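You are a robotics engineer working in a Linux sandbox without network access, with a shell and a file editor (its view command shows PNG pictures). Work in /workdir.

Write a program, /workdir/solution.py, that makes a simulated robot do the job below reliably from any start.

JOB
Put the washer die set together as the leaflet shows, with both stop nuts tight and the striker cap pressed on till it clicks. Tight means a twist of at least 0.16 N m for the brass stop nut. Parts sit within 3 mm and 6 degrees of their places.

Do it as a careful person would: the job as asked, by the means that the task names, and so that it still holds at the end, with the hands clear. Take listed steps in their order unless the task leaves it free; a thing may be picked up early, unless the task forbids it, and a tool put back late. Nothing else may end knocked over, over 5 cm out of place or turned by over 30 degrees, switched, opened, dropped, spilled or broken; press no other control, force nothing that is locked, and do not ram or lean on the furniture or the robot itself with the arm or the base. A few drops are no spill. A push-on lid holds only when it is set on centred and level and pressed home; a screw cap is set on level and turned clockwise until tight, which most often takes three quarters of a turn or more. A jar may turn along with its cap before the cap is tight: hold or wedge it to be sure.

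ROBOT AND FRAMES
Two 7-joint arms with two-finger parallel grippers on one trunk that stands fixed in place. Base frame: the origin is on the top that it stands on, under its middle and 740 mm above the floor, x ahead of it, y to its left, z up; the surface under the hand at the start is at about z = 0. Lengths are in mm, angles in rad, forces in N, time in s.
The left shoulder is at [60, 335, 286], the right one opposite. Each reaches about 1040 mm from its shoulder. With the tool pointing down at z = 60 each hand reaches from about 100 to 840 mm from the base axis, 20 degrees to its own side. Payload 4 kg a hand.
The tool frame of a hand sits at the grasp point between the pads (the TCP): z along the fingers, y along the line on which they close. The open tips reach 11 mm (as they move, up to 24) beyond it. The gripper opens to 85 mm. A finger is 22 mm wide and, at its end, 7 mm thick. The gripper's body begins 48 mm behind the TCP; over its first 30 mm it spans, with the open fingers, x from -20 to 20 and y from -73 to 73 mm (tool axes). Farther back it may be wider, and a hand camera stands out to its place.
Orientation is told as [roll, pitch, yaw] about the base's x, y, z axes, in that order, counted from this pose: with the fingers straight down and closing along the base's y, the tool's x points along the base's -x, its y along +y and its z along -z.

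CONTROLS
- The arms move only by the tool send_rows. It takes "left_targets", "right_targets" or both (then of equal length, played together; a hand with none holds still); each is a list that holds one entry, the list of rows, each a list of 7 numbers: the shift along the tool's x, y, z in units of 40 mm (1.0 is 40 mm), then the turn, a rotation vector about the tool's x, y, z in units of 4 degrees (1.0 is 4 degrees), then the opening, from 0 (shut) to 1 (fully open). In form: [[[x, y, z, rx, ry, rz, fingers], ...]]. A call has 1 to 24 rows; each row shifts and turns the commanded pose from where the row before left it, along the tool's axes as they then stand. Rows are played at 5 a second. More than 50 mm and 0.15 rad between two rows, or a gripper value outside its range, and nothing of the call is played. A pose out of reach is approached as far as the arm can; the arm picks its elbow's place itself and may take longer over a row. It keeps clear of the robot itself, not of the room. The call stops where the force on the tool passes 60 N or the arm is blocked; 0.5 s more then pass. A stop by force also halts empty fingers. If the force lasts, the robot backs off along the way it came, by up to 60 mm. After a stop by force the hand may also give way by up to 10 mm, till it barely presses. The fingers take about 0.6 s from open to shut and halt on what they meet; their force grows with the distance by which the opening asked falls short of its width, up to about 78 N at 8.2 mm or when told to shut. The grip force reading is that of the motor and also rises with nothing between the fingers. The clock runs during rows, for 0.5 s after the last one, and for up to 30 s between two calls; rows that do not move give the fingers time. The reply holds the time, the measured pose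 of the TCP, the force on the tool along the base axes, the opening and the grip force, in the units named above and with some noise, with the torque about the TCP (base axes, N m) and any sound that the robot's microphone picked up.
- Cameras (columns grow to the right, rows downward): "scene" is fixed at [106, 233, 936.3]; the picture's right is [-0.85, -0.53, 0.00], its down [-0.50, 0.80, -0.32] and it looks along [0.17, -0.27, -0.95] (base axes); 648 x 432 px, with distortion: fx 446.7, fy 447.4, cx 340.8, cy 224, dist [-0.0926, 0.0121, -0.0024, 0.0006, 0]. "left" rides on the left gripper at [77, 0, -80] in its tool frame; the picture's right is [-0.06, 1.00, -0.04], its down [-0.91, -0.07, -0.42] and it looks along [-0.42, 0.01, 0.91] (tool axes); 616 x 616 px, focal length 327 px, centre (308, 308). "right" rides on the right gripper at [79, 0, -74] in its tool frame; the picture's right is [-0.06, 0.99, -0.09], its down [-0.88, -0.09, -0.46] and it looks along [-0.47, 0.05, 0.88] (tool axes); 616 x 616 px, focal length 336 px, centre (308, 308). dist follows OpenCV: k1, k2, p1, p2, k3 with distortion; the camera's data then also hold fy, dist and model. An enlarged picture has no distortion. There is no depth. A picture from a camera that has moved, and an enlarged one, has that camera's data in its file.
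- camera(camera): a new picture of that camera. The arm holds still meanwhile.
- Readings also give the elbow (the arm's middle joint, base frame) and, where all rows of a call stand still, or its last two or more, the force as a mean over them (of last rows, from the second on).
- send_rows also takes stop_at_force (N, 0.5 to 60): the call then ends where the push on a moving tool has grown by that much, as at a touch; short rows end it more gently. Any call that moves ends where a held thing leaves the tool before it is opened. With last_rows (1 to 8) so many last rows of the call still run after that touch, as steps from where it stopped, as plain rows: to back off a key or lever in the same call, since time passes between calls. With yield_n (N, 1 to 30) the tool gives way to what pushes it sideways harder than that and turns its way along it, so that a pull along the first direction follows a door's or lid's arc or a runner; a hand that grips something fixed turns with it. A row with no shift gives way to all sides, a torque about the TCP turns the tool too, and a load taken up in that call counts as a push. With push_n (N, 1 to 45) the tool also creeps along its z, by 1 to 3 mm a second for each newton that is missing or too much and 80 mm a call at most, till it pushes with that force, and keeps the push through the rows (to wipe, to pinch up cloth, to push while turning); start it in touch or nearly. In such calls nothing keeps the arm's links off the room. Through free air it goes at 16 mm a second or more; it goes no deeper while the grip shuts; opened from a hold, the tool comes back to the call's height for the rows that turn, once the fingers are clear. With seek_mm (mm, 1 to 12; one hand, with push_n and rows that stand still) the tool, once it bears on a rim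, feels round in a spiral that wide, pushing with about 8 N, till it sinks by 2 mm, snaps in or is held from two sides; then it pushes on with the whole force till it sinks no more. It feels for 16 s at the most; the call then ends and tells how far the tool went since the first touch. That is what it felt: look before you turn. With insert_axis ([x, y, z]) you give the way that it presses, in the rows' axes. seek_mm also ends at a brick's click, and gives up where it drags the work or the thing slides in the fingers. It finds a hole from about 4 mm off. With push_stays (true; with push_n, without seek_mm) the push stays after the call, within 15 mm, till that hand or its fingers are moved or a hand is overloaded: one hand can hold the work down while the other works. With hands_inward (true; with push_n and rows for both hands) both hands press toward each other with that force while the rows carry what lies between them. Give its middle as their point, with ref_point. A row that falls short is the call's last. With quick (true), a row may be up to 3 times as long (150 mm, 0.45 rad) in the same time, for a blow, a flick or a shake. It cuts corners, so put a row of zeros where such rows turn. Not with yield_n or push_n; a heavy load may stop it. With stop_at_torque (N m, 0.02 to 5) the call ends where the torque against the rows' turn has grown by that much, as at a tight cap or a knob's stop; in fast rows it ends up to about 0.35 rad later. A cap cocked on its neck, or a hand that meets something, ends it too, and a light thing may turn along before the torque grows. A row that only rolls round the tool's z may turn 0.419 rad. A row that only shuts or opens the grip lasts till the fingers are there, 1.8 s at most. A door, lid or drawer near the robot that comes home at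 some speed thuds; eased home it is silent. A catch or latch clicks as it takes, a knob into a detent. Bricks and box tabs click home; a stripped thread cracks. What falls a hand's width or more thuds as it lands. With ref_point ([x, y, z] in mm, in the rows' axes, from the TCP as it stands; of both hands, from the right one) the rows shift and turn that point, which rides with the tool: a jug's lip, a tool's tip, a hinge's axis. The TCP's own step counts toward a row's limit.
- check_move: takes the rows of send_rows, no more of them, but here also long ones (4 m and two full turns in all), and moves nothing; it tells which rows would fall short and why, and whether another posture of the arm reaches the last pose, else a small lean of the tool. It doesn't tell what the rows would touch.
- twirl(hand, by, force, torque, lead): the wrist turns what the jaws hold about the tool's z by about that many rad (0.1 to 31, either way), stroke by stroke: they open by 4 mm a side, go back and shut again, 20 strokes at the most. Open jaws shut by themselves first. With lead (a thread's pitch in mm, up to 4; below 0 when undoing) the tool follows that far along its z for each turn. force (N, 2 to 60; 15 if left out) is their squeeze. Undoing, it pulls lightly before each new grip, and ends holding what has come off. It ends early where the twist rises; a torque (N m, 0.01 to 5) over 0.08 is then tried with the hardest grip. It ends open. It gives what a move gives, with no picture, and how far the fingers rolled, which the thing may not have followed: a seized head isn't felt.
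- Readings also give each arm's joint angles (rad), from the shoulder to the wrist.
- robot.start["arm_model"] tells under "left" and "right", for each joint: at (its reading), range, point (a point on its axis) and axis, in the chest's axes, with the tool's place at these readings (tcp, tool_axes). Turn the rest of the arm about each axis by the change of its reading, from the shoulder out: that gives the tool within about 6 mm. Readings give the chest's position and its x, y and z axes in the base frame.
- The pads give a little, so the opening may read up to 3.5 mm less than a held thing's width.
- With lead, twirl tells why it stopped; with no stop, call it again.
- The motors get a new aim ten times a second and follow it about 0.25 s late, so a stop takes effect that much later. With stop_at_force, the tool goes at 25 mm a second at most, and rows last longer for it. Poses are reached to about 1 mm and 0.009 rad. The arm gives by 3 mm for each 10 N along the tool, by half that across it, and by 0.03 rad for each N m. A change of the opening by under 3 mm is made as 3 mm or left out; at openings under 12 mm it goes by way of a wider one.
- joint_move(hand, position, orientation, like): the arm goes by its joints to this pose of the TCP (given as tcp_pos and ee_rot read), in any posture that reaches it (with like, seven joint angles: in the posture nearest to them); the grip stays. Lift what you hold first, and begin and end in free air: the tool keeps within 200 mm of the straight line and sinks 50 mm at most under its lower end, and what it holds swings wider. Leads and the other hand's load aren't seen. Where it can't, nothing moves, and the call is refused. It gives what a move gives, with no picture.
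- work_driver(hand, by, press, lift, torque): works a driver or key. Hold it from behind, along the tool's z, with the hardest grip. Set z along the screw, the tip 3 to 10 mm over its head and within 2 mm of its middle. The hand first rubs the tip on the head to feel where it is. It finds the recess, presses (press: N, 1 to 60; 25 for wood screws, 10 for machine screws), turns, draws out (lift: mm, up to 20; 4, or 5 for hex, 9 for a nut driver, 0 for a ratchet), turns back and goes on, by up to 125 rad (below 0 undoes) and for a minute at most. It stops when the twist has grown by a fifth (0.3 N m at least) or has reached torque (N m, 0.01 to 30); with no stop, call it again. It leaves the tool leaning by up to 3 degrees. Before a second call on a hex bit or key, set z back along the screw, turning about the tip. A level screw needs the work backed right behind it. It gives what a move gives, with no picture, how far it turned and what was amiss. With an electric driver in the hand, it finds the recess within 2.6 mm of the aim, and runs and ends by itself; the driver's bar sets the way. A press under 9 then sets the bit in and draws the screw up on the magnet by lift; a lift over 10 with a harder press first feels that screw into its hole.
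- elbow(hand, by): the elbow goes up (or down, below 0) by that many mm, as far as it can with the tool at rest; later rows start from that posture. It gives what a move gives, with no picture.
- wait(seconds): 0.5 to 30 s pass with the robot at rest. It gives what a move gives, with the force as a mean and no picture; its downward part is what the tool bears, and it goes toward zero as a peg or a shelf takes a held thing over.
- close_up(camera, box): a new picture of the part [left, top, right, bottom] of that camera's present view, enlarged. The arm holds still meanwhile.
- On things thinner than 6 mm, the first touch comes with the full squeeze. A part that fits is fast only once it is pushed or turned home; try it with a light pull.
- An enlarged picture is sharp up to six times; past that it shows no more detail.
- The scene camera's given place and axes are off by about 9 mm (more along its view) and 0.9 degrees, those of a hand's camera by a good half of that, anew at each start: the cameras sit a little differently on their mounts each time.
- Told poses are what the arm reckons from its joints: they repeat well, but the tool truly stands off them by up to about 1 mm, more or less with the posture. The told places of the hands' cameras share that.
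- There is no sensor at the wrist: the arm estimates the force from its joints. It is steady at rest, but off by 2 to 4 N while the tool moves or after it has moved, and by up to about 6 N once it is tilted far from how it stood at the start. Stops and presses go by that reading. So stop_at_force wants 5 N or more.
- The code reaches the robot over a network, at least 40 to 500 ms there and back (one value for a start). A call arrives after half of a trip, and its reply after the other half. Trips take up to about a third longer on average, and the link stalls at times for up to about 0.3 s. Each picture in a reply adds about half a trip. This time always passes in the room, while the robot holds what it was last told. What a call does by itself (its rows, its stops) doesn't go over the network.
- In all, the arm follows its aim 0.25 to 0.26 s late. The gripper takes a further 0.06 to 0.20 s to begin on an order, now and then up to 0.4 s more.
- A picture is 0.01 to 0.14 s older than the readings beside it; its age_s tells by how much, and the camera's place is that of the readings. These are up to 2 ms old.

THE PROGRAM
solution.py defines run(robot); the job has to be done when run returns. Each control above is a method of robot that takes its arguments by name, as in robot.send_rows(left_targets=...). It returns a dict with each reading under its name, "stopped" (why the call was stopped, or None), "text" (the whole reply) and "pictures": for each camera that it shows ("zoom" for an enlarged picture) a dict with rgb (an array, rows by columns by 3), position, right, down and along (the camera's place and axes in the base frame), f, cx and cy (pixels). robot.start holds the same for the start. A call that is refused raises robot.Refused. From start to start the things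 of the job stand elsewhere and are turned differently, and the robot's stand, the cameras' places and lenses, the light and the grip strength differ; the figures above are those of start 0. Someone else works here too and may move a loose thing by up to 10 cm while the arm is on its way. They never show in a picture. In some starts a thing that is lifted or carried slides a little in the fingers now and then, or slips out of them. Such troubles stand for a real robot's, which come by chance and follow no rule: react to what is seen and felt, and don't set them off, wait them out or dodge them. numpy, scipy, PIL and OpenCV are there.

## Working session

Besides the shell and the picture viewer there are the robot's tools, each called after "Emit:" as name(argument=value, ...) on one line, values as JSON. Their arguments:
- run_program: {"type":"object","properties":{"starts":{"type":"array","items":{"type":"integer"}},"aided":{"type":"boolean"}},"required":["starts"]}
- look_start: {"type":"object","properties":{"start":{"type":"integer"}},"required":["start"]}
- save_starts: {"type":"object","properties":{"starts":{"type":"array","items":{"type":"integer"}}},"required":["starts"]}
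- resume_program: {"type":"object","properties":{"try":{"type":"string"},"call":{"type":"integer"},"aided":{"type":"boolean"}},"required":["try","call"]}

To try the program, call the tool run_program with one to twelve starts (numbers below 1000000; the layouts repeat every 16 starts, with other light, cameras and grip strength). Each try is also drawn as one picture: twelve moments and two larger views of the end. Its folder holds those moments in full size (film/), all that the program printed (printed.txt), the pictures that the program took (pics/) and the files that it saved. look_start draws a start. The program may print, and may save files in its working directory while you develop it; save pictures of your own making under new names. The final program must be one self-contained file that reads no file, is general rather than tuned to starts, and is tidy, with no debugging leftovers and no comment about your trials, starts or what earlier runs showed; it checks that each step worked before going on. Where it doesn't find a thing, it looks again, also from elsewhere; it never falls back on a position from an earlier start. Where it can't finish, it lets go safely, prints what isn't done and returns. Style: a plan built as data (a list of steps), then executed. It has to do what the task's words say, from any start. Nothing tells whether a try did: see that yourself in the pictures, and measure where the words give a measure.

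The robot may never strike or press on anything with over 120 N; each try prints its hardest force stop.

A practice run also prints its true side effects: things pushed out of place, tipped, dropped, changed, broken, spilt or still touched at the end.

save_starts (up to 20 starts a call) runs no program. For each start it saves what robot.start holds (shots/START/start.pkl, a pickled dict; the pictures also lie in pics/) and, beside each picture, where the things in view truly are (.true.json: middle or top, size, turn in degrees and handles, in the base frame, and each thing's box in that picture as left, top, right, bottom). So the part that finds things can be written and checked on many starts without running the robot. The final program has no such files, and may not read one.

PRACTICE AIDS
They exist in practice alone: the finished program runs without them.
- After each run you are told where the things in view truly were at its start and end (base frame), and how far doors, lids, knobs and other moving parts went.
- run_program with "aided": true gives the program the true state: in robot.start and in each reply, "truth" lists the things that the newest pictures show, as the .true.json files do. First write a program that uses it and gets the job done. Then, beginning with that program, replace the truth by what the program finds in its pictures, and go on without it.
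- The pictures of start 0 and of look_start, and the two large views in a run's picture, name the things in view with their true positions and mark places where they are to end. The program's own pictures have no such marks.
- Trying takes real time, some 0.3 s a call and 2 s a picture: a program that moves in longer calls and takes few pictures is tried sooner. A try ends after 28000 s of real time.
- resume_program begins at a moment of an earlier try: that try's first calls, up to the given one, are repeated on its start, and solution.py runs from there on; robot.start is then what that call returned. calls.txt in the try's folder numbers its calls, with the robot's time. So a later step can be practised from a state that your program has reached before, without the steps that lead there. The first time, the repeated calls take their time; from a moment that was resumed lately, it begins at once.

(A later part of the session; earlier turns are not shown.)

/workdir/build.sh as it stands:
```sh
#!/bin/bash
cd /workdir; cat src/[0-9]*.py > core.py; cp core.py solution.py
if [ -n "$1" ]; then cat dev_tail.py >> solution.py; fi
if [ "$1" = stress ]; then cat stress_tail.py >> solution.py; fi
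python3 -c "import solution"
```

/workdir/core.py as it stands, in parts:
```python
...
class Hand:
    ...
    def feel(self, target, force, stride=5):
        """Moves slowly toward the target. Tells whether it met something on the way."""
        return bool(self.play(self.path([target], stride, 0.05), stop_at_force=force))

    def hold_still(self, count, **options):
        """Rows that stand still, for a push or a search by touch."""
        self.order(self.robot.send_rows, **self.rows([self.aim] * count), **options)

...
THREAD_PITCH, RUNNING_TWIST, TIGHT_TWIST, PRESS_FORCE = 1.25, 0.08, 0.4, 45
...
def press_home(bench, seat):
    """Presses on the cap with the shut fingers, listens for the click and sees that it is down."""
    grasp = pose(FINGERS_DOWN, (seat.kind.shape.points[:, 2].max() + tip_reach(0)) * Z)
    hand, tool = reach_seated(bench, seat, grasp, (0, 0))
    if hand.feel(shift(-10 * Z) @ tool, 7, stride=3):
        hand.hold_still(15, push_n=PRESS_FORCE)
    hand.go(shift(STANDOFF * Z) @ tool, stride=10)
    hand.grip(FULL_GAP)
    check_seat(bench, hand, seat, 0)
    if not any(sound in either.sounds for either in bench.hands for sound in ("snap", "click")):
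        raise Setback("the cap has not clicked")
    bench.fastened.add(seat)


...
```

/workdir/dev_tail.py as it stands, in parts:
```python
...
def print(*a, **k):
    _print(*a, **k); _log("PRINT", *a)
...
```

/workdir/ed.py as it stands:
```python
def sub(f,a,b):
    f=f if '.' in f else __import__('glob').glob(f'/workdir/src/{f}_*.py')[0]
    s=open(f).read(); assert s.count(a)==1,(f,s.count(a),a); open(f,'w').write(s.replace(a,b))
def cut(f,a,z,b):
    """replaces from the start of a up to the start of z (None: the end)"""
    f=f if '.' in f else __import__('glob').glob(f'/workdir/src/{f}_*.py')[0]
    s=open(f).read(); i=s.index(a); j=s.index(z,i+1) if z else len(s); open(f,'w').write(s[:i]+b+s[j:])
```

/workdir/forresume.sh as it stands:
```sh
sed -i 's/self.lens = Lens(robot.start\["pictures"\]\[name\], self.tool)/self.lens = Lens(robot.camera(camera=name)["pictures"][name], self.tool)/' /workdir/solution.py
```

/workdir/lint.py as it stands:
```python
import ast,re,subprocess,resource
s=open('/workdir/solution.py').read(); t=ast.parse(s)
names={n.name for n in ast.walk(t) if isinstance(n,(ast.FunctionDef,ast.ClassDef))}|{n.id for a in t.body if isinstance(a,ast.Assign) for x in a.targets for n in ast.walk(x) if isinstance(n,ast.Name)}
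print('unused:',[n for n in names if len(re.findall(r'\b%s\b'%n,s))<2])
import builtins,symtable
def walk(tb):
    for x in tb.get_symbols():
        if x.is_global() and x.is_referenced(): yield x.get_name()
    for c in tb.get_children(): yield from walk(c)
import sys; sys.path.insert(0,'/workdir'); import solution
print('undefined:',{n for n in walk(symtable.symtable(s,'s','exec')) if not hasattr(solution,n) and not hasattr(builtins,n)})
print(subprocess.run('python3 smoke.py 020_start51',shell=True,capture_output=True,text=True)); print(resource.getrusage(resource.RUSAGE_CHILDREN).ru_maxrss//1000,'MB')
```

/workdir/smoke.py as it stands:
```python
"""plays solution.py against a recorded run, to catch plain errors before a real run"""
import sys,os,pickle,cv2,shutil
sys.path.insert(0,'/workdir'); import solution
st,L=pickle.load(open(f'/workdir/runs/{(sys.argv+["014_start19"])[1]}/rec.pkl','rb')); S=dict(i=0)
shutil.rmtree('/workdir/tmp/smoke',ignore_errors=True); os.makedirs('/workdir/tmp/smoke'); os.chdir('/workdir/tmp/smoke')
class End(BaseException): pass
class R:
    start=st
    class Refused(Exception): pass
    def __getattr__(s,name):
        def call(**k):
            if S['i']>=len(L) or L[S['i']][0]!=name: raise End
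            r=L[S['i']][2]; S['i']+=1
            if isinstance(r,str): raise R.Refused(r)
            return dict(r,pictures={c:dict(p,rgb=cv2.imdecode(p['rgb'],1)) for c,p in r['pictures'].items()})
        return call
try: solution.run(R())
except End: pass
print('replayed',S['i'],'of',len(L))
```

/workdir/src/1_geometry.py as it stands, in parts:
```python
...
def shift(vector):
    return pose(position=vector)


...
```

```bash
cd /workdir && cat > solution.py <<'E'
import json
def show(robot, tag):
    out = {}
    for cam in ("right", "scene"):
        r = robot.camera(camera=cam)
        t = r.get("truth")
        items = t if isinstance(t, list) else sum((v if isinstance(v, list) else [v] for v in t.values()), [])
        for it in items:
            s = json.dumps(it)
            if "cap" in s[:60] or "blanking" in s[:60] or "shoe" in s[:60]:
                out[s[:40]] = s[:150]
    print(tag)
    for v in out.values():
        print("   ", v)
def run(robot):
    def go(rows, **kw):
        r = robot.send_rows(right_targets=[rows], **kw)
        print(r["right_tcp_pos"], r["right_ft_force"], r.get("heard"), (r["stopped"] or "")[:90])
    show(robot, "before")
    go([[0, 0, 3 / 40, 0, 0, 0, 0]] * 19, stop_at_force=7)
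    show(robot, "touched")
    go([[0] * 7] * 15, push_n=45)
    show(robot, "pushed")
    go([[0, 0, -10 / 40, 0, 0, 0, 0]] * 4)
    show(robot, "lifted")
E
```

```text
(no output)
```

Emit:
resume_program(try="029_start141", call=422, aided=true)

```text
start 141: the program ran to its end; ended at 1348 s after 11 calls; force stops 0; side effects: none; picture: runs/030_start141/film.png
truly, at the start (base frame, mm): die shoe middle [359.0, -19.0, 64.0], turned 84.0 degrees; die ring middle [385.0, 103.0, 17.0], turned -114.0 degrees; yellow stripper bridge middle [276.0, 118.0, 18.0], turned 112.0 degrees; blue die spring middle [167.0, 132.0, 36.0], turned 163.0 degrees; blue die spring middle [106.0, 239.0, 9.0], turned -90.0 degrees; punch plate middle [170.0, -9.0, 14.0], turned -167.0 degrees; blanking punch middle [337.0, -209.0, 42.0], turned 53.0 degrees; red striker cap middle [284.0, -191.0, 17.0], turned 155.0 degrees; brass stop nut middle [177.0, -177.0, 15.0], turned 131.0 degrees; brass stop nut middle [184.0, -291.0, 7.0], turned -67.0 degrees; washer die set leaflet middle [538.0, -23.0, 127.0], turned -93.0 degrees; washer die set kit board middle [274.0, -8.0, 12.0], turned -93.0 degrees
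truly, at the end (base frame, mm): die shoe middle [360.0, -19.0, 64.0], turned 84.0 degrees; die ring middle [360.0, -19.0, 31.0], turned -28.0 degrees; yellow stripper bridge middle [360.0, -19.0, 42.0], turned 84.0 degrees; blue die spring middle [366.0, 40.0, 60.0], turned -131.0 degrees; blue die spring middle [354.0, -78.0, 60.0], turned 161.0 degrees; punch plate middle [360.0, -19.0, 98.0], turned -96.0 degrees; red striker cap middle [360.0, -18.0, 127.0], turned 130.0 degrees; brass stop nut middle [353.0, -79.0, 116.0], turned 158.0 degrees; brass stop nut middle [366.0, 41.0, 116.0], turned -18.0 degrees; washer die set kit board middle [274.0, -8.0, 12.0], turned -93.0 degrees; washer die set leaflet middle [538.0, -23.0, 127.0], turned -93.0 degrees
before
    {"name": "die shoe", "centre": [359.0, -19.0, 64.0], "size": [170.0, 90.0, 116.0], "yaw": 84.0, "tilt": 0, "foot_top_z": [6.0, 122.0]}
    {"name": "blanking punch", "centre": [359.0, -19.0, 86.0], "size": [30.0, 30.0, 72.0], "yaw": 149.0, "tilt": 0, "foot_top_z": [50.0, 122.0]}
    {"name": "red striker cap", "centre": [360.0, -19.0, 127.0], "size": [39.0, 39.0, 22.0], "yaw": 130.0, "tilt": 0, "foot_top_z": [116.0, 138.0]}
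[359.6, -18.0, 161.5] [-1.3, -0.9, 2.0] snap stopped in row 18 (right hand): the force on the tool changed by as much as was asked; the
touched
    {"name": "die shoe", "centre": [359.0, -19.0, 64.0], "size": [170.0, 90.0, 116.0], "yaw": 84.0, "tilt": 0, "foot_top_z": [6.0, 122.0]}
    {"name": "red striker cap", "centre": [360.0, -19.0, 127.0], "size": [39.0, 39.0, 22.0], "yaw": 130.0, "tilt": 0, "foot_top_z": [116.0, 138.0]}
[359.8, -17.7, 161.3] [-7.8, -9.2, 46.4] None 
pushed
    {"name": "die shoe", "centre": [360.0, -19.0, 64.0], "size": [170.0, 90.0, 116.0], "yaw": 84.0, "tilt": 0, "foot_top_z": [6.0, 122.0]}
    {"name": "red striker cap", "centre": [360.0, -18.0, 127.0], "size": [39.0, 39.0, 22.0], "yaw": 130.0, "tilt": 0, "foot_top_z": [115.0, 138.0]}
[359.8, -18.8, 180.8] [-1.9, 0.0, 0.9] None 
lifted
    {"name": "die shoe", "centre": [360.0, -19.0, 64.0], "size": [170.0, 90.0, 116.0], "yaw": 84.0, "tilt": 0, "foot_top_z": [6.0, 122.0]}
    {"name": "red striker cap", "centre": [360.0, -18.0, 127.0], "size": [39.0, 39.0, 22.0], "yaw": 130.0, "tilt": 0, "foot_top_z": [116.0, 138.0]}
```

```bash
cd /workdir && grep -n "STRIKER_CAP\|BLANKING_PUNCH" -A3 src/1_geometry.py | head -30; python3 - <<'E'
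s=open('/workdir/solution.py').read()
a=s.index('    show(robot, "before")')
s=s[:a]+'''    go([[0, 0, 10 / 40, 0, 0, 0, 0]] * 4 + [[0]*7])
    go([[0] * 7] * 15, push_n=45)
    show(robot, "pushed")
    go([[0, 0, -10 / 40, 0, 0, 0, 0]] * 4)
    show(robot, "lifted")
'''
open('/workdir/solution.py','w').write(s)
E
```

```text
364:BLANKING_PUNCH = Kind("blanking punch", PUNCH, "mirror", [Band(30, 20, 35), Band(22, -34, 12)])
365:STRIKER_CAP = Kind("striker cap", CAP, "red", [Band(39, -11, 6)])
```

Emit:
resume_program(try="029_start141", call=422, aided=true)

```text
start 141: the program ran to its end; ended at 1344 s after 7 calls; force stops 0; side effects: none; picture: runs/031_start141/film.png
truly, at the start (base frame, mm): die shoe middle [359.0, -19.0, 64.0], turned 84.0 degrees; die ring middle [385.0, 103.0, 17.0], turned -114.0 degrees; yellow stripper bridge middle [276.0, 118.0, 18.0], turned 112.0 degrees; blue die spring middle [167.0, 132.0, 36.0], turned 163.0 degrees; blue die spring middle [106.0, 239.0, 9.0], turned -90.0 degrees; punch plate middle [170.0, -9.0, 14.0], turned -167.0 degrees; blanking punch middle [337.0, -209.0, 42.0], turned 53.0 degrees; red striker cap middle [284.0, -191.0, 17.0], turned 155.0 degrees; brass stop nut middle [177.0, -177.0, 15.0], turned 131.0 degrees; brass stop nut middle [184.0, -291.0, 7.0], turned -67.0 degrees; washer die set leaflet middle [538.0, -23.0, 127.0], turned -93.0 degrees; washer die set kit board middle [274.0, -8.0, 12.0], turned -93.0 degrees
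truly, at the end (base frame, mm): die shoe middle [359.0, -19.0, 64.0], turned 84.0 degrees; yellow stripper bridge middle [360.0, -19.0, 42.0], turned 84.0 degrees; blue die spring middle [366.0, 40.0, 60.0], turned -131.0 degrees; blue die spring middle [354.0, -78.0, 60.0], turned 161.0 degrees; punch plate middle [360.0, -19.0, 98.0], turned -96.0 degrees; red striker cap middle [360.0, -19.0, 125.0], turned 130.0 degrees; brass stop nut middle [353.0, -79.0, 116.0], turned 158.0 degrees; brass stop nut middle [366.0, 41.0, 116.0], turned -18.0 degrees; washer die set kit board middle [274.0, -8.0, 12.0], turned -93.0 degrees; washer die set leaflet middle [538.0, -23.0, 127.0], turned -93.0 degrees
[360.0, -19.0, 166.6] [-1.5, -0.1, -0.2] None 
[360.4, -17.8, 160.0] [-5.2, -9.5, 44.2] snap 
pushed
    {"name": "die shoe", "centre": [359.0, -19.0, 64.0], "size": [170.0, 90.0, 116.0], "yaw": 84.0, "tilt": 0, "foot_top_z": [6.0, 122.0]}
    {"name": "red striker cap", "centre": [360.0, -18.0, 125.0], "size": [39.0, 39.0, 22.0], "yaw": 130.0, "tilt": 0, "foot_top_z": [114.0, 136.0]}
[360.4, -18.7, 180.3] [-1.1, -1.5, 0.9] None 
lifted
    {"name": "die shoe", "centre": [359.0, -19.0, 64.0], "size": [170.0, 90.0, 116.0], "yaw": 84.0, "tilt": 0, "foot_top_z": [6.0, 122.0]}
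    {"name": "red striker cap", "centre": [360.0, -19.0, 125.0], "size": [39.0, 39.0, 22.0], "yaw": 130.0, "tilt": 0, "foot_top_z": [114.0, 136.0]}
```

```bash
cd /workdir && cat > tmp/x.py <<'E'
from ed import *
sub('7','''    """Presses on the cap with the shut fingers, listens for the click and sees that it is down."""
''','''    """Presses the cap home in one firm push, listens for the click and sees that it is down."""
''')
sub('7','''    if hand.feel(shift(-10 * Z) @ tool, 7, stride=3):
        hand.hold_still(15, push_n=PRESS_FORCE)
''','''    hand.feel(shift(4 * Z) @ tool, 7, stride=3)
    hand.hold_still(15, push_n=PRESS_FORCE)
''')
E
python3 - < tmp/x.py && ./build.sh && cat src/1_geometry.py
```

```text
"""Puts the washer die set together.

Every part has a solid model. Parts are found by matching the edges of these models in the hand
cameras' pictures, and are measured again before a grasp, in the fingers and in their seats.
Lengths are in mm, angles in rad; a pose is a 4 x 4 matrix.
"""
import itertools
from collections import Counter, namedtuple
from collections.abc import Callable
from contextlib import suppress
from dataclasses import dataclass

import cv2
import numpy as np
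from scipy.spatial import ConvexHull
from scipy.spatial.distance import cdist
from scipy.spatial.transform import Rotation

# ---------------------------------------------------------------- poses

X, Y, Z = np.eye(3)
FINGERS_DOWN = np.diag([-1.0, 1.0, -1.0])


def pose(rotation=np.eye(3), position=(0, 0, 0)):
    result = np.eye(4)
    result[:3, :3], result[:3, 3] = rotation, position
    return result


def inverse(frame):
    return pose(frame[:3, :3].T, -frame[:3, :3].T @ frame[:3, 3])


def carry(frame, points):
    return points @ frame[:3, :3].T + frame[:3, 3]


def shift(vector):
    return pose(position=vector)


def spin(vector):
    return cv2.Rodrigues(np.asarray(vector, float))[0]


def spin_of(rotation):
    return Rotation.from_matrix(rotation).as_rotvec()


def norm(vectors):
    return np.linalg.norm(vectors, axis=-1)


def unit(vectors):
    return vectors / np.maximum(norm(vectors), 1e-9)[..., None]


def swing(start, end):
    """The shortest rotation vector that takes one direction to another."""
    axis = np.cross(start, end)
    return (unit(axis) if norm(axis) > 1e-9 else X) * np.arctan2(norm(axis), start @ end)


def tilt_of(frame):
    return np.arccos(np.clip(frame[2, 2], -1, 1))


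def apart(first, second):
    return norm(first[:3, 3] - second[:3, 3])


def off_line(points, start, end):
    """How far points lie from the line between two others."""
    way, offsets = np.subtract(end, start), points - start
    share = np.clip((offsets * way).sum(-1) / (way * way).sum(-1), 0, 1)
    return norm(offsets - share[..., None] * way)


def spread(low, high, step):
    """The middles of equal pieces, none longer than step, between low and high."""
    count = max(1, int(np.ceil(abs(high - low) / step)))
    return low + (np.arange(count) + 0.5) * (high - low) / count


# ---------------------------------------------------------------- solid models

class Box:
    def __init__(self, x, y, z):
        self.low, self.high = np.sort([x, y, z]).T.astype(float)

    def distance(self, points):
        out = np.maximum(self.low - points, points - self.high)
        x, y, z = out[..., 0], out[..., 1], out[..., 2]
        outside = np.sqrt(np.maximum(x, 0) ** 2 + np.maximum(y, 0) ** 2 + np.maximum(z, 0) ** 2)
        return outside + np.minimum(np.maximum(np.maximum(x, y), z), 0)

    def creases(self, step):
        for axis, direction in enumerate(np.eye(3)):
            values = list(zip(self.low, self.high))
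            values[axis] = spread(*values[axis], step)
            for point in itertools.product(*values):
                yield point, direction

    def flanks(self, step):
        return ()


class Round:
    """A turned body about an upright axis at (x, y); its profile is (radius, height) pairs."""

    def __init__(self, *profile, x=0.0, y=0.0):
        self.profile, self.x, self.y = profile, x, y
        self.radii, self.heights = np.array(profile, float).T

    def distance(self, points):
        height = points[..., 2]
        side = np.sqrt((points[..., 0] - self.x) ** 2 + (points[..., 1] - self.y) ** 2)
        side -= np.interp(height, self.heights, self.radii)
        end = np.maximum(self.heights[0] - height, height - self.heights[-1])
        outside = np.sqrt(np.maximum(side, 0) ** 2 + np.maximum(end, 0) ** 2)
        return outside + np.minimum(np.maximum(side, end), 0)

    def creases(self, step):
        for radius, height in self.profile:
            for angle in spread(0, 2 * np.pi, min(step / radius, 0.4)):
                cos, sin = np.cos(angle), np.sin(angle)
                yield (self.x + radius * cos, self.y + radius * sin, height), (-sin, cos, 0)

    def flanks(self, step):
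        for (radius, low), (next_radius, high) in itertools.pairwise(self.profile):
            if radius == next_radius:
                for height in spread(low, high, step):
                    yield self.x, self.y, height, radius


class Shape:
    """Solids less cuts, with sample points along their edges, and their seams if those show."""

    def __init__(self, solids, cuts=(), step=2.5, seams=False):
        self.solids, self.cuts = solids, cuts
        samples = np.array([crease for body in (*solids, *cuts) for crease in body.creases(step)])
        points, tangents = samples[:, 0], samples[:, 1]
        sharp = self.is_sharp(points, tangents) | seams
        self.points, self.tangents = points[sharp], tangents[sharp]
        self.flanks = np.reshape([flank for body in solids for flank in body.flanks(step)], (-1, 4))
        hoops = [point for x, y, height, radius in self.flanks[::3]
                 for point, _ in Round((radius, height), x=x, y=y).creases(3 * step)]
        low, high = self.points.min(0), self.points.max(0)
        scatter = np.random.default_rng(0).uniform(low, high, (600, 3))
        self.flesh = scatter[self.distance(scatter) < -1.5][:40]
        self.probes = np.vstack([self.points, self.flesh, *hoops])
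        self.middle = (low + high) / 2
        self.radius = norm(self.points - self.middle).max()
        self.ray = np.r_[0.8, 1.6, spread(2, 2 * self.radius, max(2.5, self.radius / 20))]

    def distance(self, points):
        result = np.min([body.distance(points) for body in self.solids], 0)
        for body in self.cuts:
            result = np.maximum(result, -body.distance(points))
        return result

    def is_sharp(self, points, tangents):
        """Tells true edges from seams that lie in a face, inside the shape or in the air."""
        first = unit(np.cross(tangents, (0.31, 0.53, 0.79)))
        second = np.cross(tangents, first)
        inside = sum(self.distance(points + 0.1 * (np.cos(a) * first + np.sin(a) * second)) < 0
                     for a in np.arange(32) * np.pi / 16)
        return (inside > 1) & (inside < 31) & (np.abs(inside - 16) > 1)

    def edges(self, eye):
        """Points and tangents of the creases and outlines that can be seen from eye."""
        centres, radii = self.flanks[:, :3], self.flanks[:, 3:]
        toward = (eye - centres) * (1, 1, 0)
        cos = radii / np.maximum(norm(toward), 1e-6)[:, None]
        beside = cos[:, 0] < 1
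        centres, radii, cos, toward = centres[beside], radii[beside], cos[beside], toward[beside]
        middles = centres + radii * cos * unit(toward)
        across = radii * np.sqrt(1 - cos ** 2) * np.cross(Z, unit(toward))
        points = np.vstack([self.points, middles + across, middles - across])
        tangents = np.vstack([self.tangents, np.tile(Z, (2 * len(middles), 1))])
        rays = points[:, None] + unit(eye - points)[:, None] * self.ray[:, None]
        seen = self.distance(rays).min(1) > -0.05
        return points[seen], tangents[seen]

    def lowest(self, placed):
        return carry(placed, self.points)[:, 2].min()


def unhidden(points, eye, things):
    """Tells which points can be seen from eye, past (shape, pose) things."""
    rays = points[:, None] + (eye - points)[:, None] * np.linspace(0.1, 0.9, 70)[:, None] ** 2
    blocked = np.zeros(rays.shape[:2], bool)
    for shape, placed in things:
        local = carry(inverse(placed), rays)
        near = norm(local - shape.middle) < shape.radius
        blocked[near] |= shape.distance(local[near]) < -0.5
    return ~blocked.any(1)


class Group:
    """(shape, pose) members that are seen as one rigid thing."""

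    def __init__(self, members):
        self.members = members
        self.points = np.vstack([carry(placed, shape.points) for shape, placed in members])

    def edges(self, eye):
        found = []
        for index, (shape, placed) in enumerate(self.members):
            points, tangents = shape.edges(carry(inverse(placed), eye))
            points = carry(placed, points)
            seen = unhidden(points, eye, self.members[:index] + self.members[index + 1:])
            found.append(np.c_[points, tangents @ placed[:3, :3].T][seen])
        return np.hsplit(np.vstack(found), 2)


def nearings(shape, placed, obstacles, enough):
    """Yields probes of a shape and of (shape, pose) obstacles, and their gaps to the other side."""
    for other, there in obstacles:
        between = norm(carry(placed, shape.middle) - carry(there, other.middle))
        if between < shape.radius + other.radius + enough:
            for one, own, two, far in (shape, placed, other, there), (other, there, shape, placed):
                points = carry(inverse(far) @ own, one.probes)
                points = points[norm(points - two.middle) < two.radius + enough]
                if len(points):
                    yield carry(far, points), two.distance(points)


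def clearance(shape, placed, obstacles, enough=15.0):
    """The least distance, up to enough, between a shape and (shape, pose) obstacles."""
    return min([enough, *(gaps.min() for _, gaps in nearings(shape, placed, obstacles, enough))])


def balanced(shape, placed, obstacles, give):
    """Tells whether a thing touches obstacles, to within give, on all sides of its middle."""
    touches = [points[gaps < give] for points, gaps in nearings(shape, placed, obstacles, give)]
    spokes = np.vstack([np.zeros((0, 3)), *touches])[:, :2] - placed[:2, 3]
    bearings = spread(0, 2 * np.pi, 0.4)
    return len(spokes) > 0 and (spokes @ [np.cos(bearings), np.sin(bearings)]).max(0).min() > -1


SIDES = (-1, 1)
POST_X, DOWEL_X, SHOE_TOP = 60.0, 30.0, 23.5

# Loose parts have their origin in their middle; the shoe has it under its middle.
SHOE = Shape(
    [Box((-85, 85), (-45, 45), (0, SHOE_TOP)),
     *(Round((8, SHOE_TOP), (8, 97), (6, 99.5), x=side * POST_X) for side in SIDES),
     *(Round((3.9, 99.5), (3.9, 114.8), (2.9, 116.3), x=side * POST_X) for side in SIDES),
     *(Round((3, SHOE_TOP), (3, 52.5), (1.8, 54), x=side * DOWEL_X) for side in SIDES)],
    [Round((20.3, 13.5), (20.3, SHOE_TOP))], step=4)
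RING = Shape([Round((18.5, -11), (20, -9.5), (20, 9.5), (18.5, 11))],
             [Round((11.4, -11), (11.4, 11))])
BRIDGE = Shape(
    [Box((-38, 38), (-22, 22), (-12, 12))],
    [Box((-22, 22), (-22, 22), (-12, 2)), Round((11.6, 2), (11.6, 12)),
     *(Round((3.5, -12), (3.5, 12), x=side * DOWEL_X) for side in SIDES)], step=3)
END_DISCS = (-29.8, -26.8, 26.8, 29.8)
SPRING = Shape([Round(*((14.3, z) for z in END_DISCS))], [Round(*((9.3, z) for z in END_DISCS))],
               seams=True)
SPRING.flanks = SPRING.flanks[1::3]     # a coil has little of a straight outline
PLATE = Shape(
    [Box((-82, 82), (-24, 24), (-8, 8))],
    [Round((11.6, -8), (11.6, 8)),
     *(Round((8.6, -8), (8.6, 8), x=side * POST_X) for side in SIDES)], step=4)
NUT = Shape([Round((8.5, -9), (8.5, -3)), Round((14.4, -3), (14.4, 9))],
            [Round((5.5, -9), (4.3, -7.7), (4.3, 7.7), (5.5, 9))])
PUNCH = Shape([Round((9.5, -36), (11, -34), (11, 20)), Round((15, 20), (15, 34.8), (13.9, 36))])
CAP = Shape([Round((19.4, -11), (19.4, 6), (15, 11))], [Round((15.4, -11), (15.4, -3))])
PART_SHAPES = RING, BRIDGE, SPRING, PLATE, NUT, PUNCH, CAP

# The board has its origin in the middle of its top, the leaflet in the middle of its foot.
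BOARD_THICKNESS, LEAFLET_SLOPE = 12.0, np.radians(60)
SLAB = Box((-270, 270), (-130, 130), (-BOARD_THICKNESS, 0))
HOLDER = Shape([Box((126, 174), (48, 96), (0, 24))], [Round((11.6, 2), (11.6, 24), x=150, y=72)], 4)
BOARD = Shape([SLAB, *HOLDER.solids], HOLDER.cuts, step=6)
GROUND = Shape([SLAB, Box((-900, 900), (-700, 700), (-200, -BOARD_THICKNESS))], step=60)
LEAFLET = Shape([Box((-210, 210), (0, 305), (-2, 0))], step=8)
LEAFLET_STAND = Shape([Box((-210, 210), (0, 305), (-25, 0))], step=8)
ROBOT_BODY = Shape(
    [Round((20, 0), (20, 900)), Round((48, -15), (48, 110)), Box((-60, 70), (-30, 30), (60, 120)),
     *(Round((50, 0), (50, 340), x=60, y=side * 330) for side in SIDES),
     *(Box((5, 115), (side * 275, side * 385), (-20, 2)) for side in SIDES)], step=10)


def tip_reach(gap):
    """How far the finger tips stand beyond the TCP at an opening."""
    return np.sqrt(57 ** 2 - (gap / 2 - 6.2) ** 2) - 32.8


def hand_shapes(gap, camera):
    """The finger ends at an opening, and the rest of the hand and wrist, in the tool's frame."""
    pad, tip, knuckle = gap / 2, tip_reach(gap), 62 + gap / 8
    x, y, z = camera

    def pair(width, inner, outer, back, front):
        return [Box((-width, width), (side * inner, side * outer), (back, front)) for side in SIDES]

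    ends = pair(11, pad, pad + 7, tip - 39, tip) + pair(8, pad + 7, pad + 12, tip - 45, tip - 6)
    rest = [*pair(15, pad, pad + 30, tip - 58, tip - 39),
            *pair(20, 0.6 * pad, pad + 38, -50, tip - 52),
            Box((-20, 20), (-knuckle, knuckle), (-100, -48)),
            Box((-54, -30), (-18, 18), (-124, -80)),
            Box((x - 20, x + 18), (y - 18, y + 18), (z - 38, z + 3)),
            Box((30, x), (-15, 15), (-125, -98)),
            Box((0, 80), (-66, 66), (-175, -130)),
            Round((48, -360), (48, -220), (38, -170), (38, -96))]
    return Shape(ends, step=4), Shape(rest, step=8)


def pad_outline(gap):
    """Points and tangents along the pads' edges that the camera sees, in the tool's frame."""
    pad, tip = gap / 2, tip_reach(gap)
    lines = [((-11, pad, tip - 30), (-11, pad, tip - 5)),
             ((-7, pad, tip), (7, pad, tip)),
             ((9.9, pad + 1.5, tip - 1.8), (9.9, pad + 6.5, tip - 1.8)),
             ((11, pad + 1.5, tip - 5), (11, pad + 1.5, tip - 36)),
             ((11, pad + 7.3, tip - 5), (11, pad + 7.3, tip - 36)),
             ((11, pad + 2, tip - 37.5), (11, pad + 6.5, tip - 37.5))]
    ends = np.array([np.multiply(line, (1, side, 1)) for side in SIDES for line in lines])
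    points = np.linspace(ends[:, 0], ends[:, 1], 10).reshape(-1, 3)
    return points, np.tile(unit(ends[:, 1] - ends[:, 0]), (10, 1))


# Where the pads may bear on a part: its width there, between two heights, and the hand's yaw.
Band = namedtuple("Band", "width low high yaw", defaults=[0.0])


@dataclass(frozen=True, eq=False)
class Kind:
    """A kind of loose part."""
    name: str
    shape: Shape
    tint: str
    bands: list
    round: bool = True
    reversible: bool = False

    def righted(self, placed):
        """The pose with its upper end up, and level if it is so within what can be measured."""
        if self.reversible and placed[2, 2] < 0:
            placed = placed @ pose(spin(np.pi * X))
        lean = swing(placed[:3, 2], Z if placed[2, 2] > 0 else -Z)
        if norm(lean) * self.shape.radius < 2.5:
            placed = pose(spin(lean) @ placed[:3, :3], placed[:3, 3])
        return placed

    def likenesses(self, placed):
        """The poses in which the part looks just as it does in this one."""
        yaws = np.arange(0, 2 * np.pi - 0.01, np.pi / 12 if self.round else np.pi)
        if self.round:
            yaws += np.arctan2(placed[2, 1], placed[2, 0] + 1e-3)
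        return placed @ [pose(spin(yaw * Z) @ spin(roll * X))
                         for roll in (0, np.pi)[:1 + self.reversible] for yaw in yaws]


DIE_RING = Kind("die ring", RING, "dark", [Band(39.5, -9.5, 9.5)], reversible=True)
STRIPPER = Kind("stripper bridge", BRIDGE, "yellow",
                [Band(44, 2, 12), Band(76, -12, 12, np.pi / 2)], round=False)
DIE_SPRING = Kind("die spring", SPRING, "blue", [Band(29, -30, 30)], reversible=True)
PUNCH_PLATE = Kind("punch plate", PLATE, "steel", [Band(48, -8, 8)], round=False, reversible=True)
STOP_NUT = Kind("stop nut", NUT, "yellow", [Band(30, -3, 9)])
BLANKING_PUNCH = Kind("blanking punch", PUNCH, "mirror", [Band(30, 20, 35), Band(22, -34, 12)])
STRIKER_CAP = Kind("striker cap", CAP, "red", [Band(39, -11, 6)])
```

```bash
cd /workdir && cat src/6_bench.py src/5_grasps.py
```

```text
# ---------------------------------------------------------------- knowing the workplace

REAR_TURNS = (2, 5, 8, 11)                      # the searches that also look between the arms
FLAT_TOPS = {SHOE: SHOE_TOP, HOLDER: 24, BRIDGE: 12, PLATE: 8}


@dataclass(eq=False)
class Part:
    kind: Kind
    placed: np.ndarray

    @property
    def thing(self):
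        return self.kind.shape, self.placed


class Bench:
    """Where things are, and the looking that finds it out."""

    def __init__(self, robot):
        self.robot = robot
        self.hands = [Hand(robot, name) for name in ("left", "right")]
        self.board = self.shoe = self.leaflet = None
        self.fitted = {}        # seat: the part's pose in the shoe's frame
        self.fastened = set()
        self.loose = []
        self.last_seen = {}     # kind: where such a part was last seen, or left the fingers

    def call(self, hand):
        """Makes room for a hand by parking the other one."""
        for other in self.hands:
            if other is not hand:
                other.park()
        return hand

    def clear_hands(self):
        for hand in self.hands:
            with suppress(Setback):
                hand.withdraw()

    def assembly(self, shoe):
        fitted = [(seat.kind.shape, shoe @ placed) for seat, placed in self.fitted.items()]
        return [(SHOE, shoe), *fitted]

    def things(self, but=None):
        loose = [part.thing for part in self.loose if part is not but]
        return [(HOLDER, self.board), *self.assembly(self.shoe), *loose]

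    def obstacles(self, but=None):
        fixed = [(GROUND, self.board), (LEAFLET_STAND, self.leaflet), (ROBOT_BODY, np.eye(4))]
        return fixed + self.things(but)

    def overview(self, hand, turn):
        """Pictures of the hand's half of the table; each turn takes them from other places."""
        views = []
        back, pitch = (80, 0.3) if turn in REAR_TURNS else (0, 0.15)
        for x, y, yaw in (370, 280, 0.3), (340, 30, 0.0):
            x, y = x + 35 * np.sin(2 * turn) - back, y + 60 * np.sin(turn)
            rotation = spin(hand.side * yaw * Z) @ spin(pitch * Y) @ FINGERS_DOWN
            self.call(hand).swing_to(pose(rotation, (x, hand.side * y, 380)))
            views.append(hand.look())
        return views

    def calibrate_hand(self, hand, views, shoe):
        """Calibrates a hand's camera by its overview and by near views. Gives the shoe's pose."""
        _, shoe = calibrate(hand.lens, views, [(BOARD, self.board), (SHOE, shoe)], (3, 2, 1, 0.5))
        near = []
        for yaw, height in (0.5, 300), (2.0, 210), (3.5, 210):
            above = pose(spin(hand.side * yaw * Z) @ FINGERS_DOWN, shoe[:3, 3] + height * Z)
            self.call(hand).swing_to(hand.raised(SWING_HEIGHT, above))
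            hand.go(above)
            near.append(hand.look(carry(shoe, SHOE.points)))
        shoe, = calibrate(hand.lens, views + near, [(SHOE, shoe)], (2, 1.2, 0.7, 0.4, 0.25))
        if fit(SHOE, shoe, near, (0.4,), SLIDING)[1] < SURE:
            raise Setback("the die shoe was not found")
        return shoe

    def find_fixtures(self, turn):
        """Finds the board, the shoe and the leaflet. Gives the overview that it took."""
        halves = {hand: self.overview(hand, turn) for hand in self.hands}
        views = [view for half in halves.values() for view in half]
        for hand, half in halves.items():
            find_pads(hand.lens, half)
        stances = level_stances(np.arange(-120, -59, 1.5), (-10, 0, 10, 20, 30))
        _, board = Chart(views, (0, -550), (750, 550), 5).search(BOARD, stances)[0]
        for hand, half in halves.items():
            self.board, = calibrate(hand.lens, half, [(BOARD, board)], (6, 4, 2, 1))
        shoe = refind(SHOE, shift(self.board[:3, 3]), views, 300, range(-180, 0, 2), "steel")
        first, second = (self.calibrate_hand(hand, halves[hand], shoe) for hand in self.hands[::-1])
        if apart(first, second) > 6:
            raise Setback("the hands disagree on where the die shoe is")
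        self.shoe = pose(second[:3, :3], (first[:3, 3] + second[:3, 3]) / 2)
        self.board[2, 3] = self.shoe[2, 3]
        self.board, _ = fit(BOARD, self.board, views, (3, 2, 1), SLIDING)
        stances = level_stances(range(-130, -49), [self.board[2, 3] - BOARD_THICKNESS + 1],
                                spin(LEAFLET_SLOPE * X))
        _, leaflet = Chart(views, (300, -550), (800, 550), 3).search(LEAFLET, stances, "steel")[0]
        self.leaflet, _ = fit(LEAFLET, leaflet, views, (3, 2, 1), (3, 0.01))
        return views

    def follow_shoe(self, views):
        """Measures the shoe anew, with all that is fitted to it. Tells whether it was there."""
        shoe, share = fit(Group(self.assembly(np.eye(4))), self.shoe, views, slack=SLIDING)
        if share > LIKELY:
            self.shoe = shoe
        return share > LIKELY

    def follow_fixtures(self, turn):
        """Finds the shoe and the leaflet anew, which may have been moved. Gives its overview."""
        views = [view for hand in self.hands for view in self.overview(hand, turn)]
        whole = Group(self.assembly(np.eye(4)))
        self.shoe = refind(whole, self.shoe, views, 220, range(-90, 90, 2))
        self.leaflet = refind(LEAFLET, self.leaflet, views, 320, range(-24, 25))
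        return views

    def nearest_hand(self, place):
        return self.call(min(self.hands, key=lambda hand: norm(hand.shoulder - place)))

    def close_views(self, centre, span, screens):
        """Enlarged pictures of a place from two sides."""
        hand, views = self.nearest_hand(centre), []
        for side in SIDES:
            x, y = centre[0] + 60 + 30 * side, centre[1] + 90 * side * hand.side
            reached = np.clip(x, 300, 500)
            rotation = spin(0.3 * hand.side * Z) @ spin((0.15 + (reached - x) / 500) * Y)
            hand.swing_to(pose(rotation @ FINGERS_DOWN, (reached, y, SWING_HEIGHT)))
            views.append(hand.look(centre + span * np.array([X, -X, Y, -Y]), 0, screens))
        return views

    def floors(self, place=None, span=0):
        """The heights that a part may rest on: table, board, and flat things near a place."""
        heights = [self.shoe[2, 3] - BOARD_THICKNESS, self.shoe[2, 3]]
        for shape, placed in self.things() if span else ():
            if shape in FLAT_TOPS:
                x, y, _ = carry(inverse(placed), place)
                if shape.distance(np.array([x, y, FLAT_TOPS[shape]])) < span:
                    heights.append(placed[2, 3] + FLAT_TOPS[shape])
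        return heights

    def inspect(self, part, doubt=18):
        """Has a close look round the place where a part may be. Gives the best (merit, pose)."""
        centre, span = part.placed[:3, 3], part.kind.shape.radius + doubt
        views = self.close_views(centre, span, self.things(part))
        return locate(part.kind, part.placed, span, views, self.floors(centre, doubt),
                      self.obstacles(part))

    def refresh(self, part):
        """Measures a loose part anew."""
        self.last_seen[part.kind] = part.placed[:3, 3]
        merit, placed = self.inspect(part)
        if merit < LIKELY:
            raise Setback(f"the {part.kind.name} is not where it was")
        part.placed = placed

    def enlist(self, kind, found, least):
        self.loose += [Part(kind, placed) for merit, placed in found if merit > least]

    def confirm(self, kind, places, count):
        """Inspects (pose, doubt) places until count parts are sure, and enlists the best."""
        found = []
        for guess, doubt in places:
            sure = [placed for merit, placed in found if merit > SURE]
            if len(sure) < count and all(apart(guess, placed) > 25 for placed in sure):
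                found = sift(kind, [*found, self.inspect(Part(kind, guess), doubt)])
        self.enlist(kind, found[:count], LIKELY)

    def survey(self, seats, turn):
        """Finds the parts that these seats wait for. In later turns it takes nothing on trust."""
        views = self.find_fixtures(turn) if self.leaflet is None else self.follow_fixtures(turn)
        middle, half = self.board[1, 3], min(480 + 70 * turn, 660)
        rear, front = (-100, 660) if turn in REAR_TURNS else (40, 660 if turn < 2 else 800)
        chart = Chart(views, (rear, middle - half), (front, middle + half), 2,
                      [(BOARD, self.board), (LEAFLET, self.leaflet)])
        self.loose, wanted, leads = [], Counter(seat.kind for seat in seats), {}
        for kind in sorted(wanted, key=lambda kind: (TINTS.index(kind.tint), -kind.shape.radius)):
            for thing in (LEAFLET, self.leaflet), *self.things():
                chart.occupy(*thing)
            leads[kind] = sightings(kind, wanted[kind], chart, views, self.floors(),
                                    self.obstacles())
            self.enlist(kind, leads[kind][:wanted[kind]], LIKELY)
        for kind, found in leads.items():
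            self.loose = [part for part in self.loose if part.kind is not kind]
            rivals = [merit + 0.15 for merit, _ in found[wanted[kind]:]]
            self.enlist(kind, found, max([SURE if turn < 2 else 1, *rivals]))
            plain = len(self.parts(kind))
            places = [(merit, (placed, 25)) for merit, placed in found[plain:4]]
            places += self.hiding_places([seat for seat in seats if seat.kind is kind])
            self.confirm(kind, [place for _, place in ranked(places)], wanted[kind] - plain)

    def hiding_places(self, seats):
        """Where an overview may miss the part for these seats, as (likelihood, (pose, doubt))."""
        if seats[0].kind in self.last_seen:
            x, y, _ = self.last_seen[seats[0].kind]
            yield 0.2, (shift((x, y, self.shoe[2, 3] + 20)), 70)
        for seat in seats:
            yield 0.19, (self.shoe @ seat.pose(seat.proud), 18)
        for side in SIDES:
            yield 0.15, (self.shoe @ shift((45 * side, 0, 50)), 50)
        yield 0.1, (self.board @ shift(HOLDER.middle), 40)

    def parts(self, kind):
        return [part for part in self.loose if part.kind is kind]

    def neighbours(self, part):
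        """The other loose parts that lie close to one, the closest first."""
        rooms = {other: clearance(*part.thing, [other.thing], 35)
                 for other in self.loose if other is not part}
        return sorted((other for other in rooms if rooms[other] < 35), key=rooms.get)

    def headroom(self, *tools):
        """The height above which a load clears the assembly and the leaflet between tool poses."""
        sheet = max(tool[2, 3] + (60 - (inverse(self.leaflet) @ tool)[2, 3]) / self.leaflet[2, 2]
                    for tool in tools)
        return self.shoe[2, 3] + np.clip(sheet, 135, 280)

    def free_spots(self, part):
        """Three roomy places, on the board or the table, to set a part down."""
        grid = np.array([(x, y, 0) for x in range(-390, 391, 15) for y in range(-105, 106, 15)])
        edge = np.maximum(np.abs(grid[:, 0]) - SLAB.high[0], np.abs(grid[:, 1]) - SLAB.high[1])
        grid[edge > 0, 2] = -BOARD_THICKNESS
        spots = carry(self.board, grid[np.abs(edge) > part.kind.shape.radius + 5])
        room = np.min([shape.distance(carry(inverse(placed), spots + 15 * Z))
                       for shape, placed in self.obstacles(part) if shape is not GROUND], 0)
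        worth = np.minimum(room, 110) - 0.1 * norm(spots - part.placed[:3, 3])
        chosen = []
        for _ in range(3):
            chosen.append(spots[np.argmax(worth)])
            worth[norm(spots - chosen[-1]) < 100] = -np.inf
        return chosen


# ---------------------------------------------------------------- choosing grasps

PAD_HALF_WIDTH, PAD_OVERSHOOT = 11.0, 7.0
STANDOFF, MOST_COST = 45.0, 20.0

# grasp is the tool's pose in the part's frame; source and target are poses of the part.
Move = namedtuple("Move", "cost hand grasp width opening source target")


def grasps_for(kind, most_pitch):
    """Ways to hold a part, as (cost, tool pose in the part's frame, width), cheapest first."""
    result, pitches = [], np.radians(range(-most_pitch, most_pitch + 1, 15))
    for rank, band in enumerate(kind.bands):
        depths = [depth for depth in (20, 13, 11, 9, 6.5) if depth <= band.high - band.low + 3]
        for pitch, depth in itertools.product(pitches, depths):
            cos, sin = np.cos(pitch), np.sin(pitch)
            cover = 1 / max(abs(cos) / PAD_OVERSHOOT, abs(sin) / PAD_HALF_WIDTH)
            height = band.high - depth + cover if cos > -0.1 else band.low + depth - cover
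            grasp = pose(spin(band.yaw * Z) @ spin(pitch * Y) @ FINGERS_DOWN, height * Z)
            grasp = grasp @ shift((PAD_OVERSHOOT - tip_reach(band.width)) * Z)
            result.append((2 * rank + 1.5 * abs(pitch) + 12 / depth, grasp, band.width))
    return sorted(result, key=lambda item: item[0])


def end_grasps(kind):
    """Ways to hold a round part, that lies on its side, by its two ends."""
    length = np.ptp(kind.shape.points[:, 2])
    grasp = pose(spin(np.pi / 2 * X)) @ shift((2 - tip_reach(length)) * Z)
    return [(6, grasp, length)] if kind.round else []


def crowding(hand, gap, tool, obstacles):
    """A cost for how near the hand comes to the obstacles; inf where it may touch them."""
    cost = 0.0
    for shape, least, ample in zip(hand.lens.hand_shapes(gap), (1.2, 5), (3, 20)):
        room = clearance(shape, tool, obstacles, ample)
        if room < least:
            return np.inf
        cost += ((ample - room) / (ample - least)) ** 2
    return cost


def handiest(hand, places, grasp, gaps, obstacles, limit=MOST_COST):
    """Of the poses of a part, the one where a grasp costs least, as (cost, pose)."""
    tools = places @ grasp
    lean = np.arccos(np.clip(-tools[:, 2, 2], -1, 1))
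    best = limit, None
    places, tools, lean = places[lean < 1.2], tools[lean < 1.2], lean[lean < 1.2]
    if len(tools):
        costs, aloft = hand.strain(tools) + 2 * lean ** 2, tools @ shift(-STANDOFF * Z)
        for height in 0.6 * SWING_HEIGHT, SWING_HEIGHT:
            aloft[:, 2, 3] = height
            costs += 0.5 * hand.strain(aloft)
        for mishap in hand.mishaps:
            costs += 6 * (norm((tools - mishap)[:, :3] * (50, 50, 50, 1)).max(1) < 20)
        for index in np.argsort(costs):
            cost, tool = costs[index], tools[index]
            for gap, back in (gaps[0], 0), (gaps[1], 0), (gaps[1], 20), (gaps[1], STANDOFF):
                if cost < best[0]:
                    cost += 0.5 * crowding(hand, gap, tool @ shift(-back * Z), obstacles)
            if cost < best[0]:
                best = cost, places[index]
    return best


def plan_move(hands, kind, placed, goals, obstacles, grasps):
    """The cheapest way to take a part from where it is to one of the goals, or None."""
    sources = kind.likenesses(placed)
    targets = np.vstack([kind.likenesses(goal) for goal in goals])
    hands = sorted(hands, key=lambda hand: norm(hand.shoulder - placed[:3, 3]))
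    best = None
    for (cost, grasp, width), hand in itertools.product(grasps, hands):
        cost += 0.7 * hands.index(hand) + max(0, -hand.side * placed[1, 3] / 200) ** 2
        for spare, extra in (18, 0), (9, 1), (5, 3):
            gaps = width, min(width + spare, FULL_GAP)
            limit = (best.cost if best else MOST_COST) - cost - extra
            if limit < 0 or crowding(hand, width + 4, grasp, [(kind.shape, np.eye(4))]) == np.inf:
                continue
            taking, source = handiest(hand, sources, grasp, gaps, obstacles, limit)
            if source is not None:
                leaving, target = handiest(hand, targets, grasp, gaps, obstacles, limit - taking)
                if target is not None:
                    best = Move(cost + extra + taking + leaving, hand, grasp, *gaps, source, target)
    return best
```

```bash
cd /workdir && ./build.sh && python3 lint.py 2>&1 | tail -8; awk 'length>100' solution.py | wc -l; grep -n "truth\|open(\|pickle\|imwrite\|print(" solution.py; cp core.py tmp/core032.py; cmp solution.py core.py && df -h /workdir | tail -1
```

```text
unused: ['run']
undefined: {'side'}
CompletedProcess(args='python3 smoke.py 020_start51', returncode=0, stdout='lay the die ring in the shoe: the left arm did not get round: None\nreplayed 7 of 517\n', stderr='')
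178 MB
0
1815:            print(f"{step.words}: {setback}")
1822:        print("Not done: " + "; ".join(step.words for step in steps))
1824:        print("The die set is together.")
/dev/vda        252G   14G   68G  17% /
```

```bash
cd /workdir && cmp solution.py core.py && cmp solution.py tmp/core032.py && echo same && ls runs | tail -5 && grep -n "def press_home" -A12 solution.py
```

```text
same
029_start139
029_start140
029_start141
030_start141
031_start141
1754:def press_home(bench, seat):
1755-    """Presses the cap home in one firm push, listens for the click and sees that it is down."""
1756-    grasp = pose(FINGERS_DOWN, (seat.kind.shape.points[:, 2].max() + tip_reach(0)) * Z)
1757-    hand, tool = reach_seated(bench, seat, grasp, (0, 0))
1758-    hand.feel(shift(4 * Z) @ tool, 7, stride=3)
1759-    hand.hold_still(15, push_n=PRESS_FORCE)
1760-    hand.go(shift(STANDOFF * Z) @ tool, stride=10)
1761-    hand.grip(FULL_GAP)
1762-    check_seat(bench, hand, seat, 0)
1763-    if not any(sound in either.sounds for either in bench.hands for sound in ("snap", "click")):
1764-        raise Setback("the cap has not clicked")
1765-    bench.fastened.add(seat)
1766-
```

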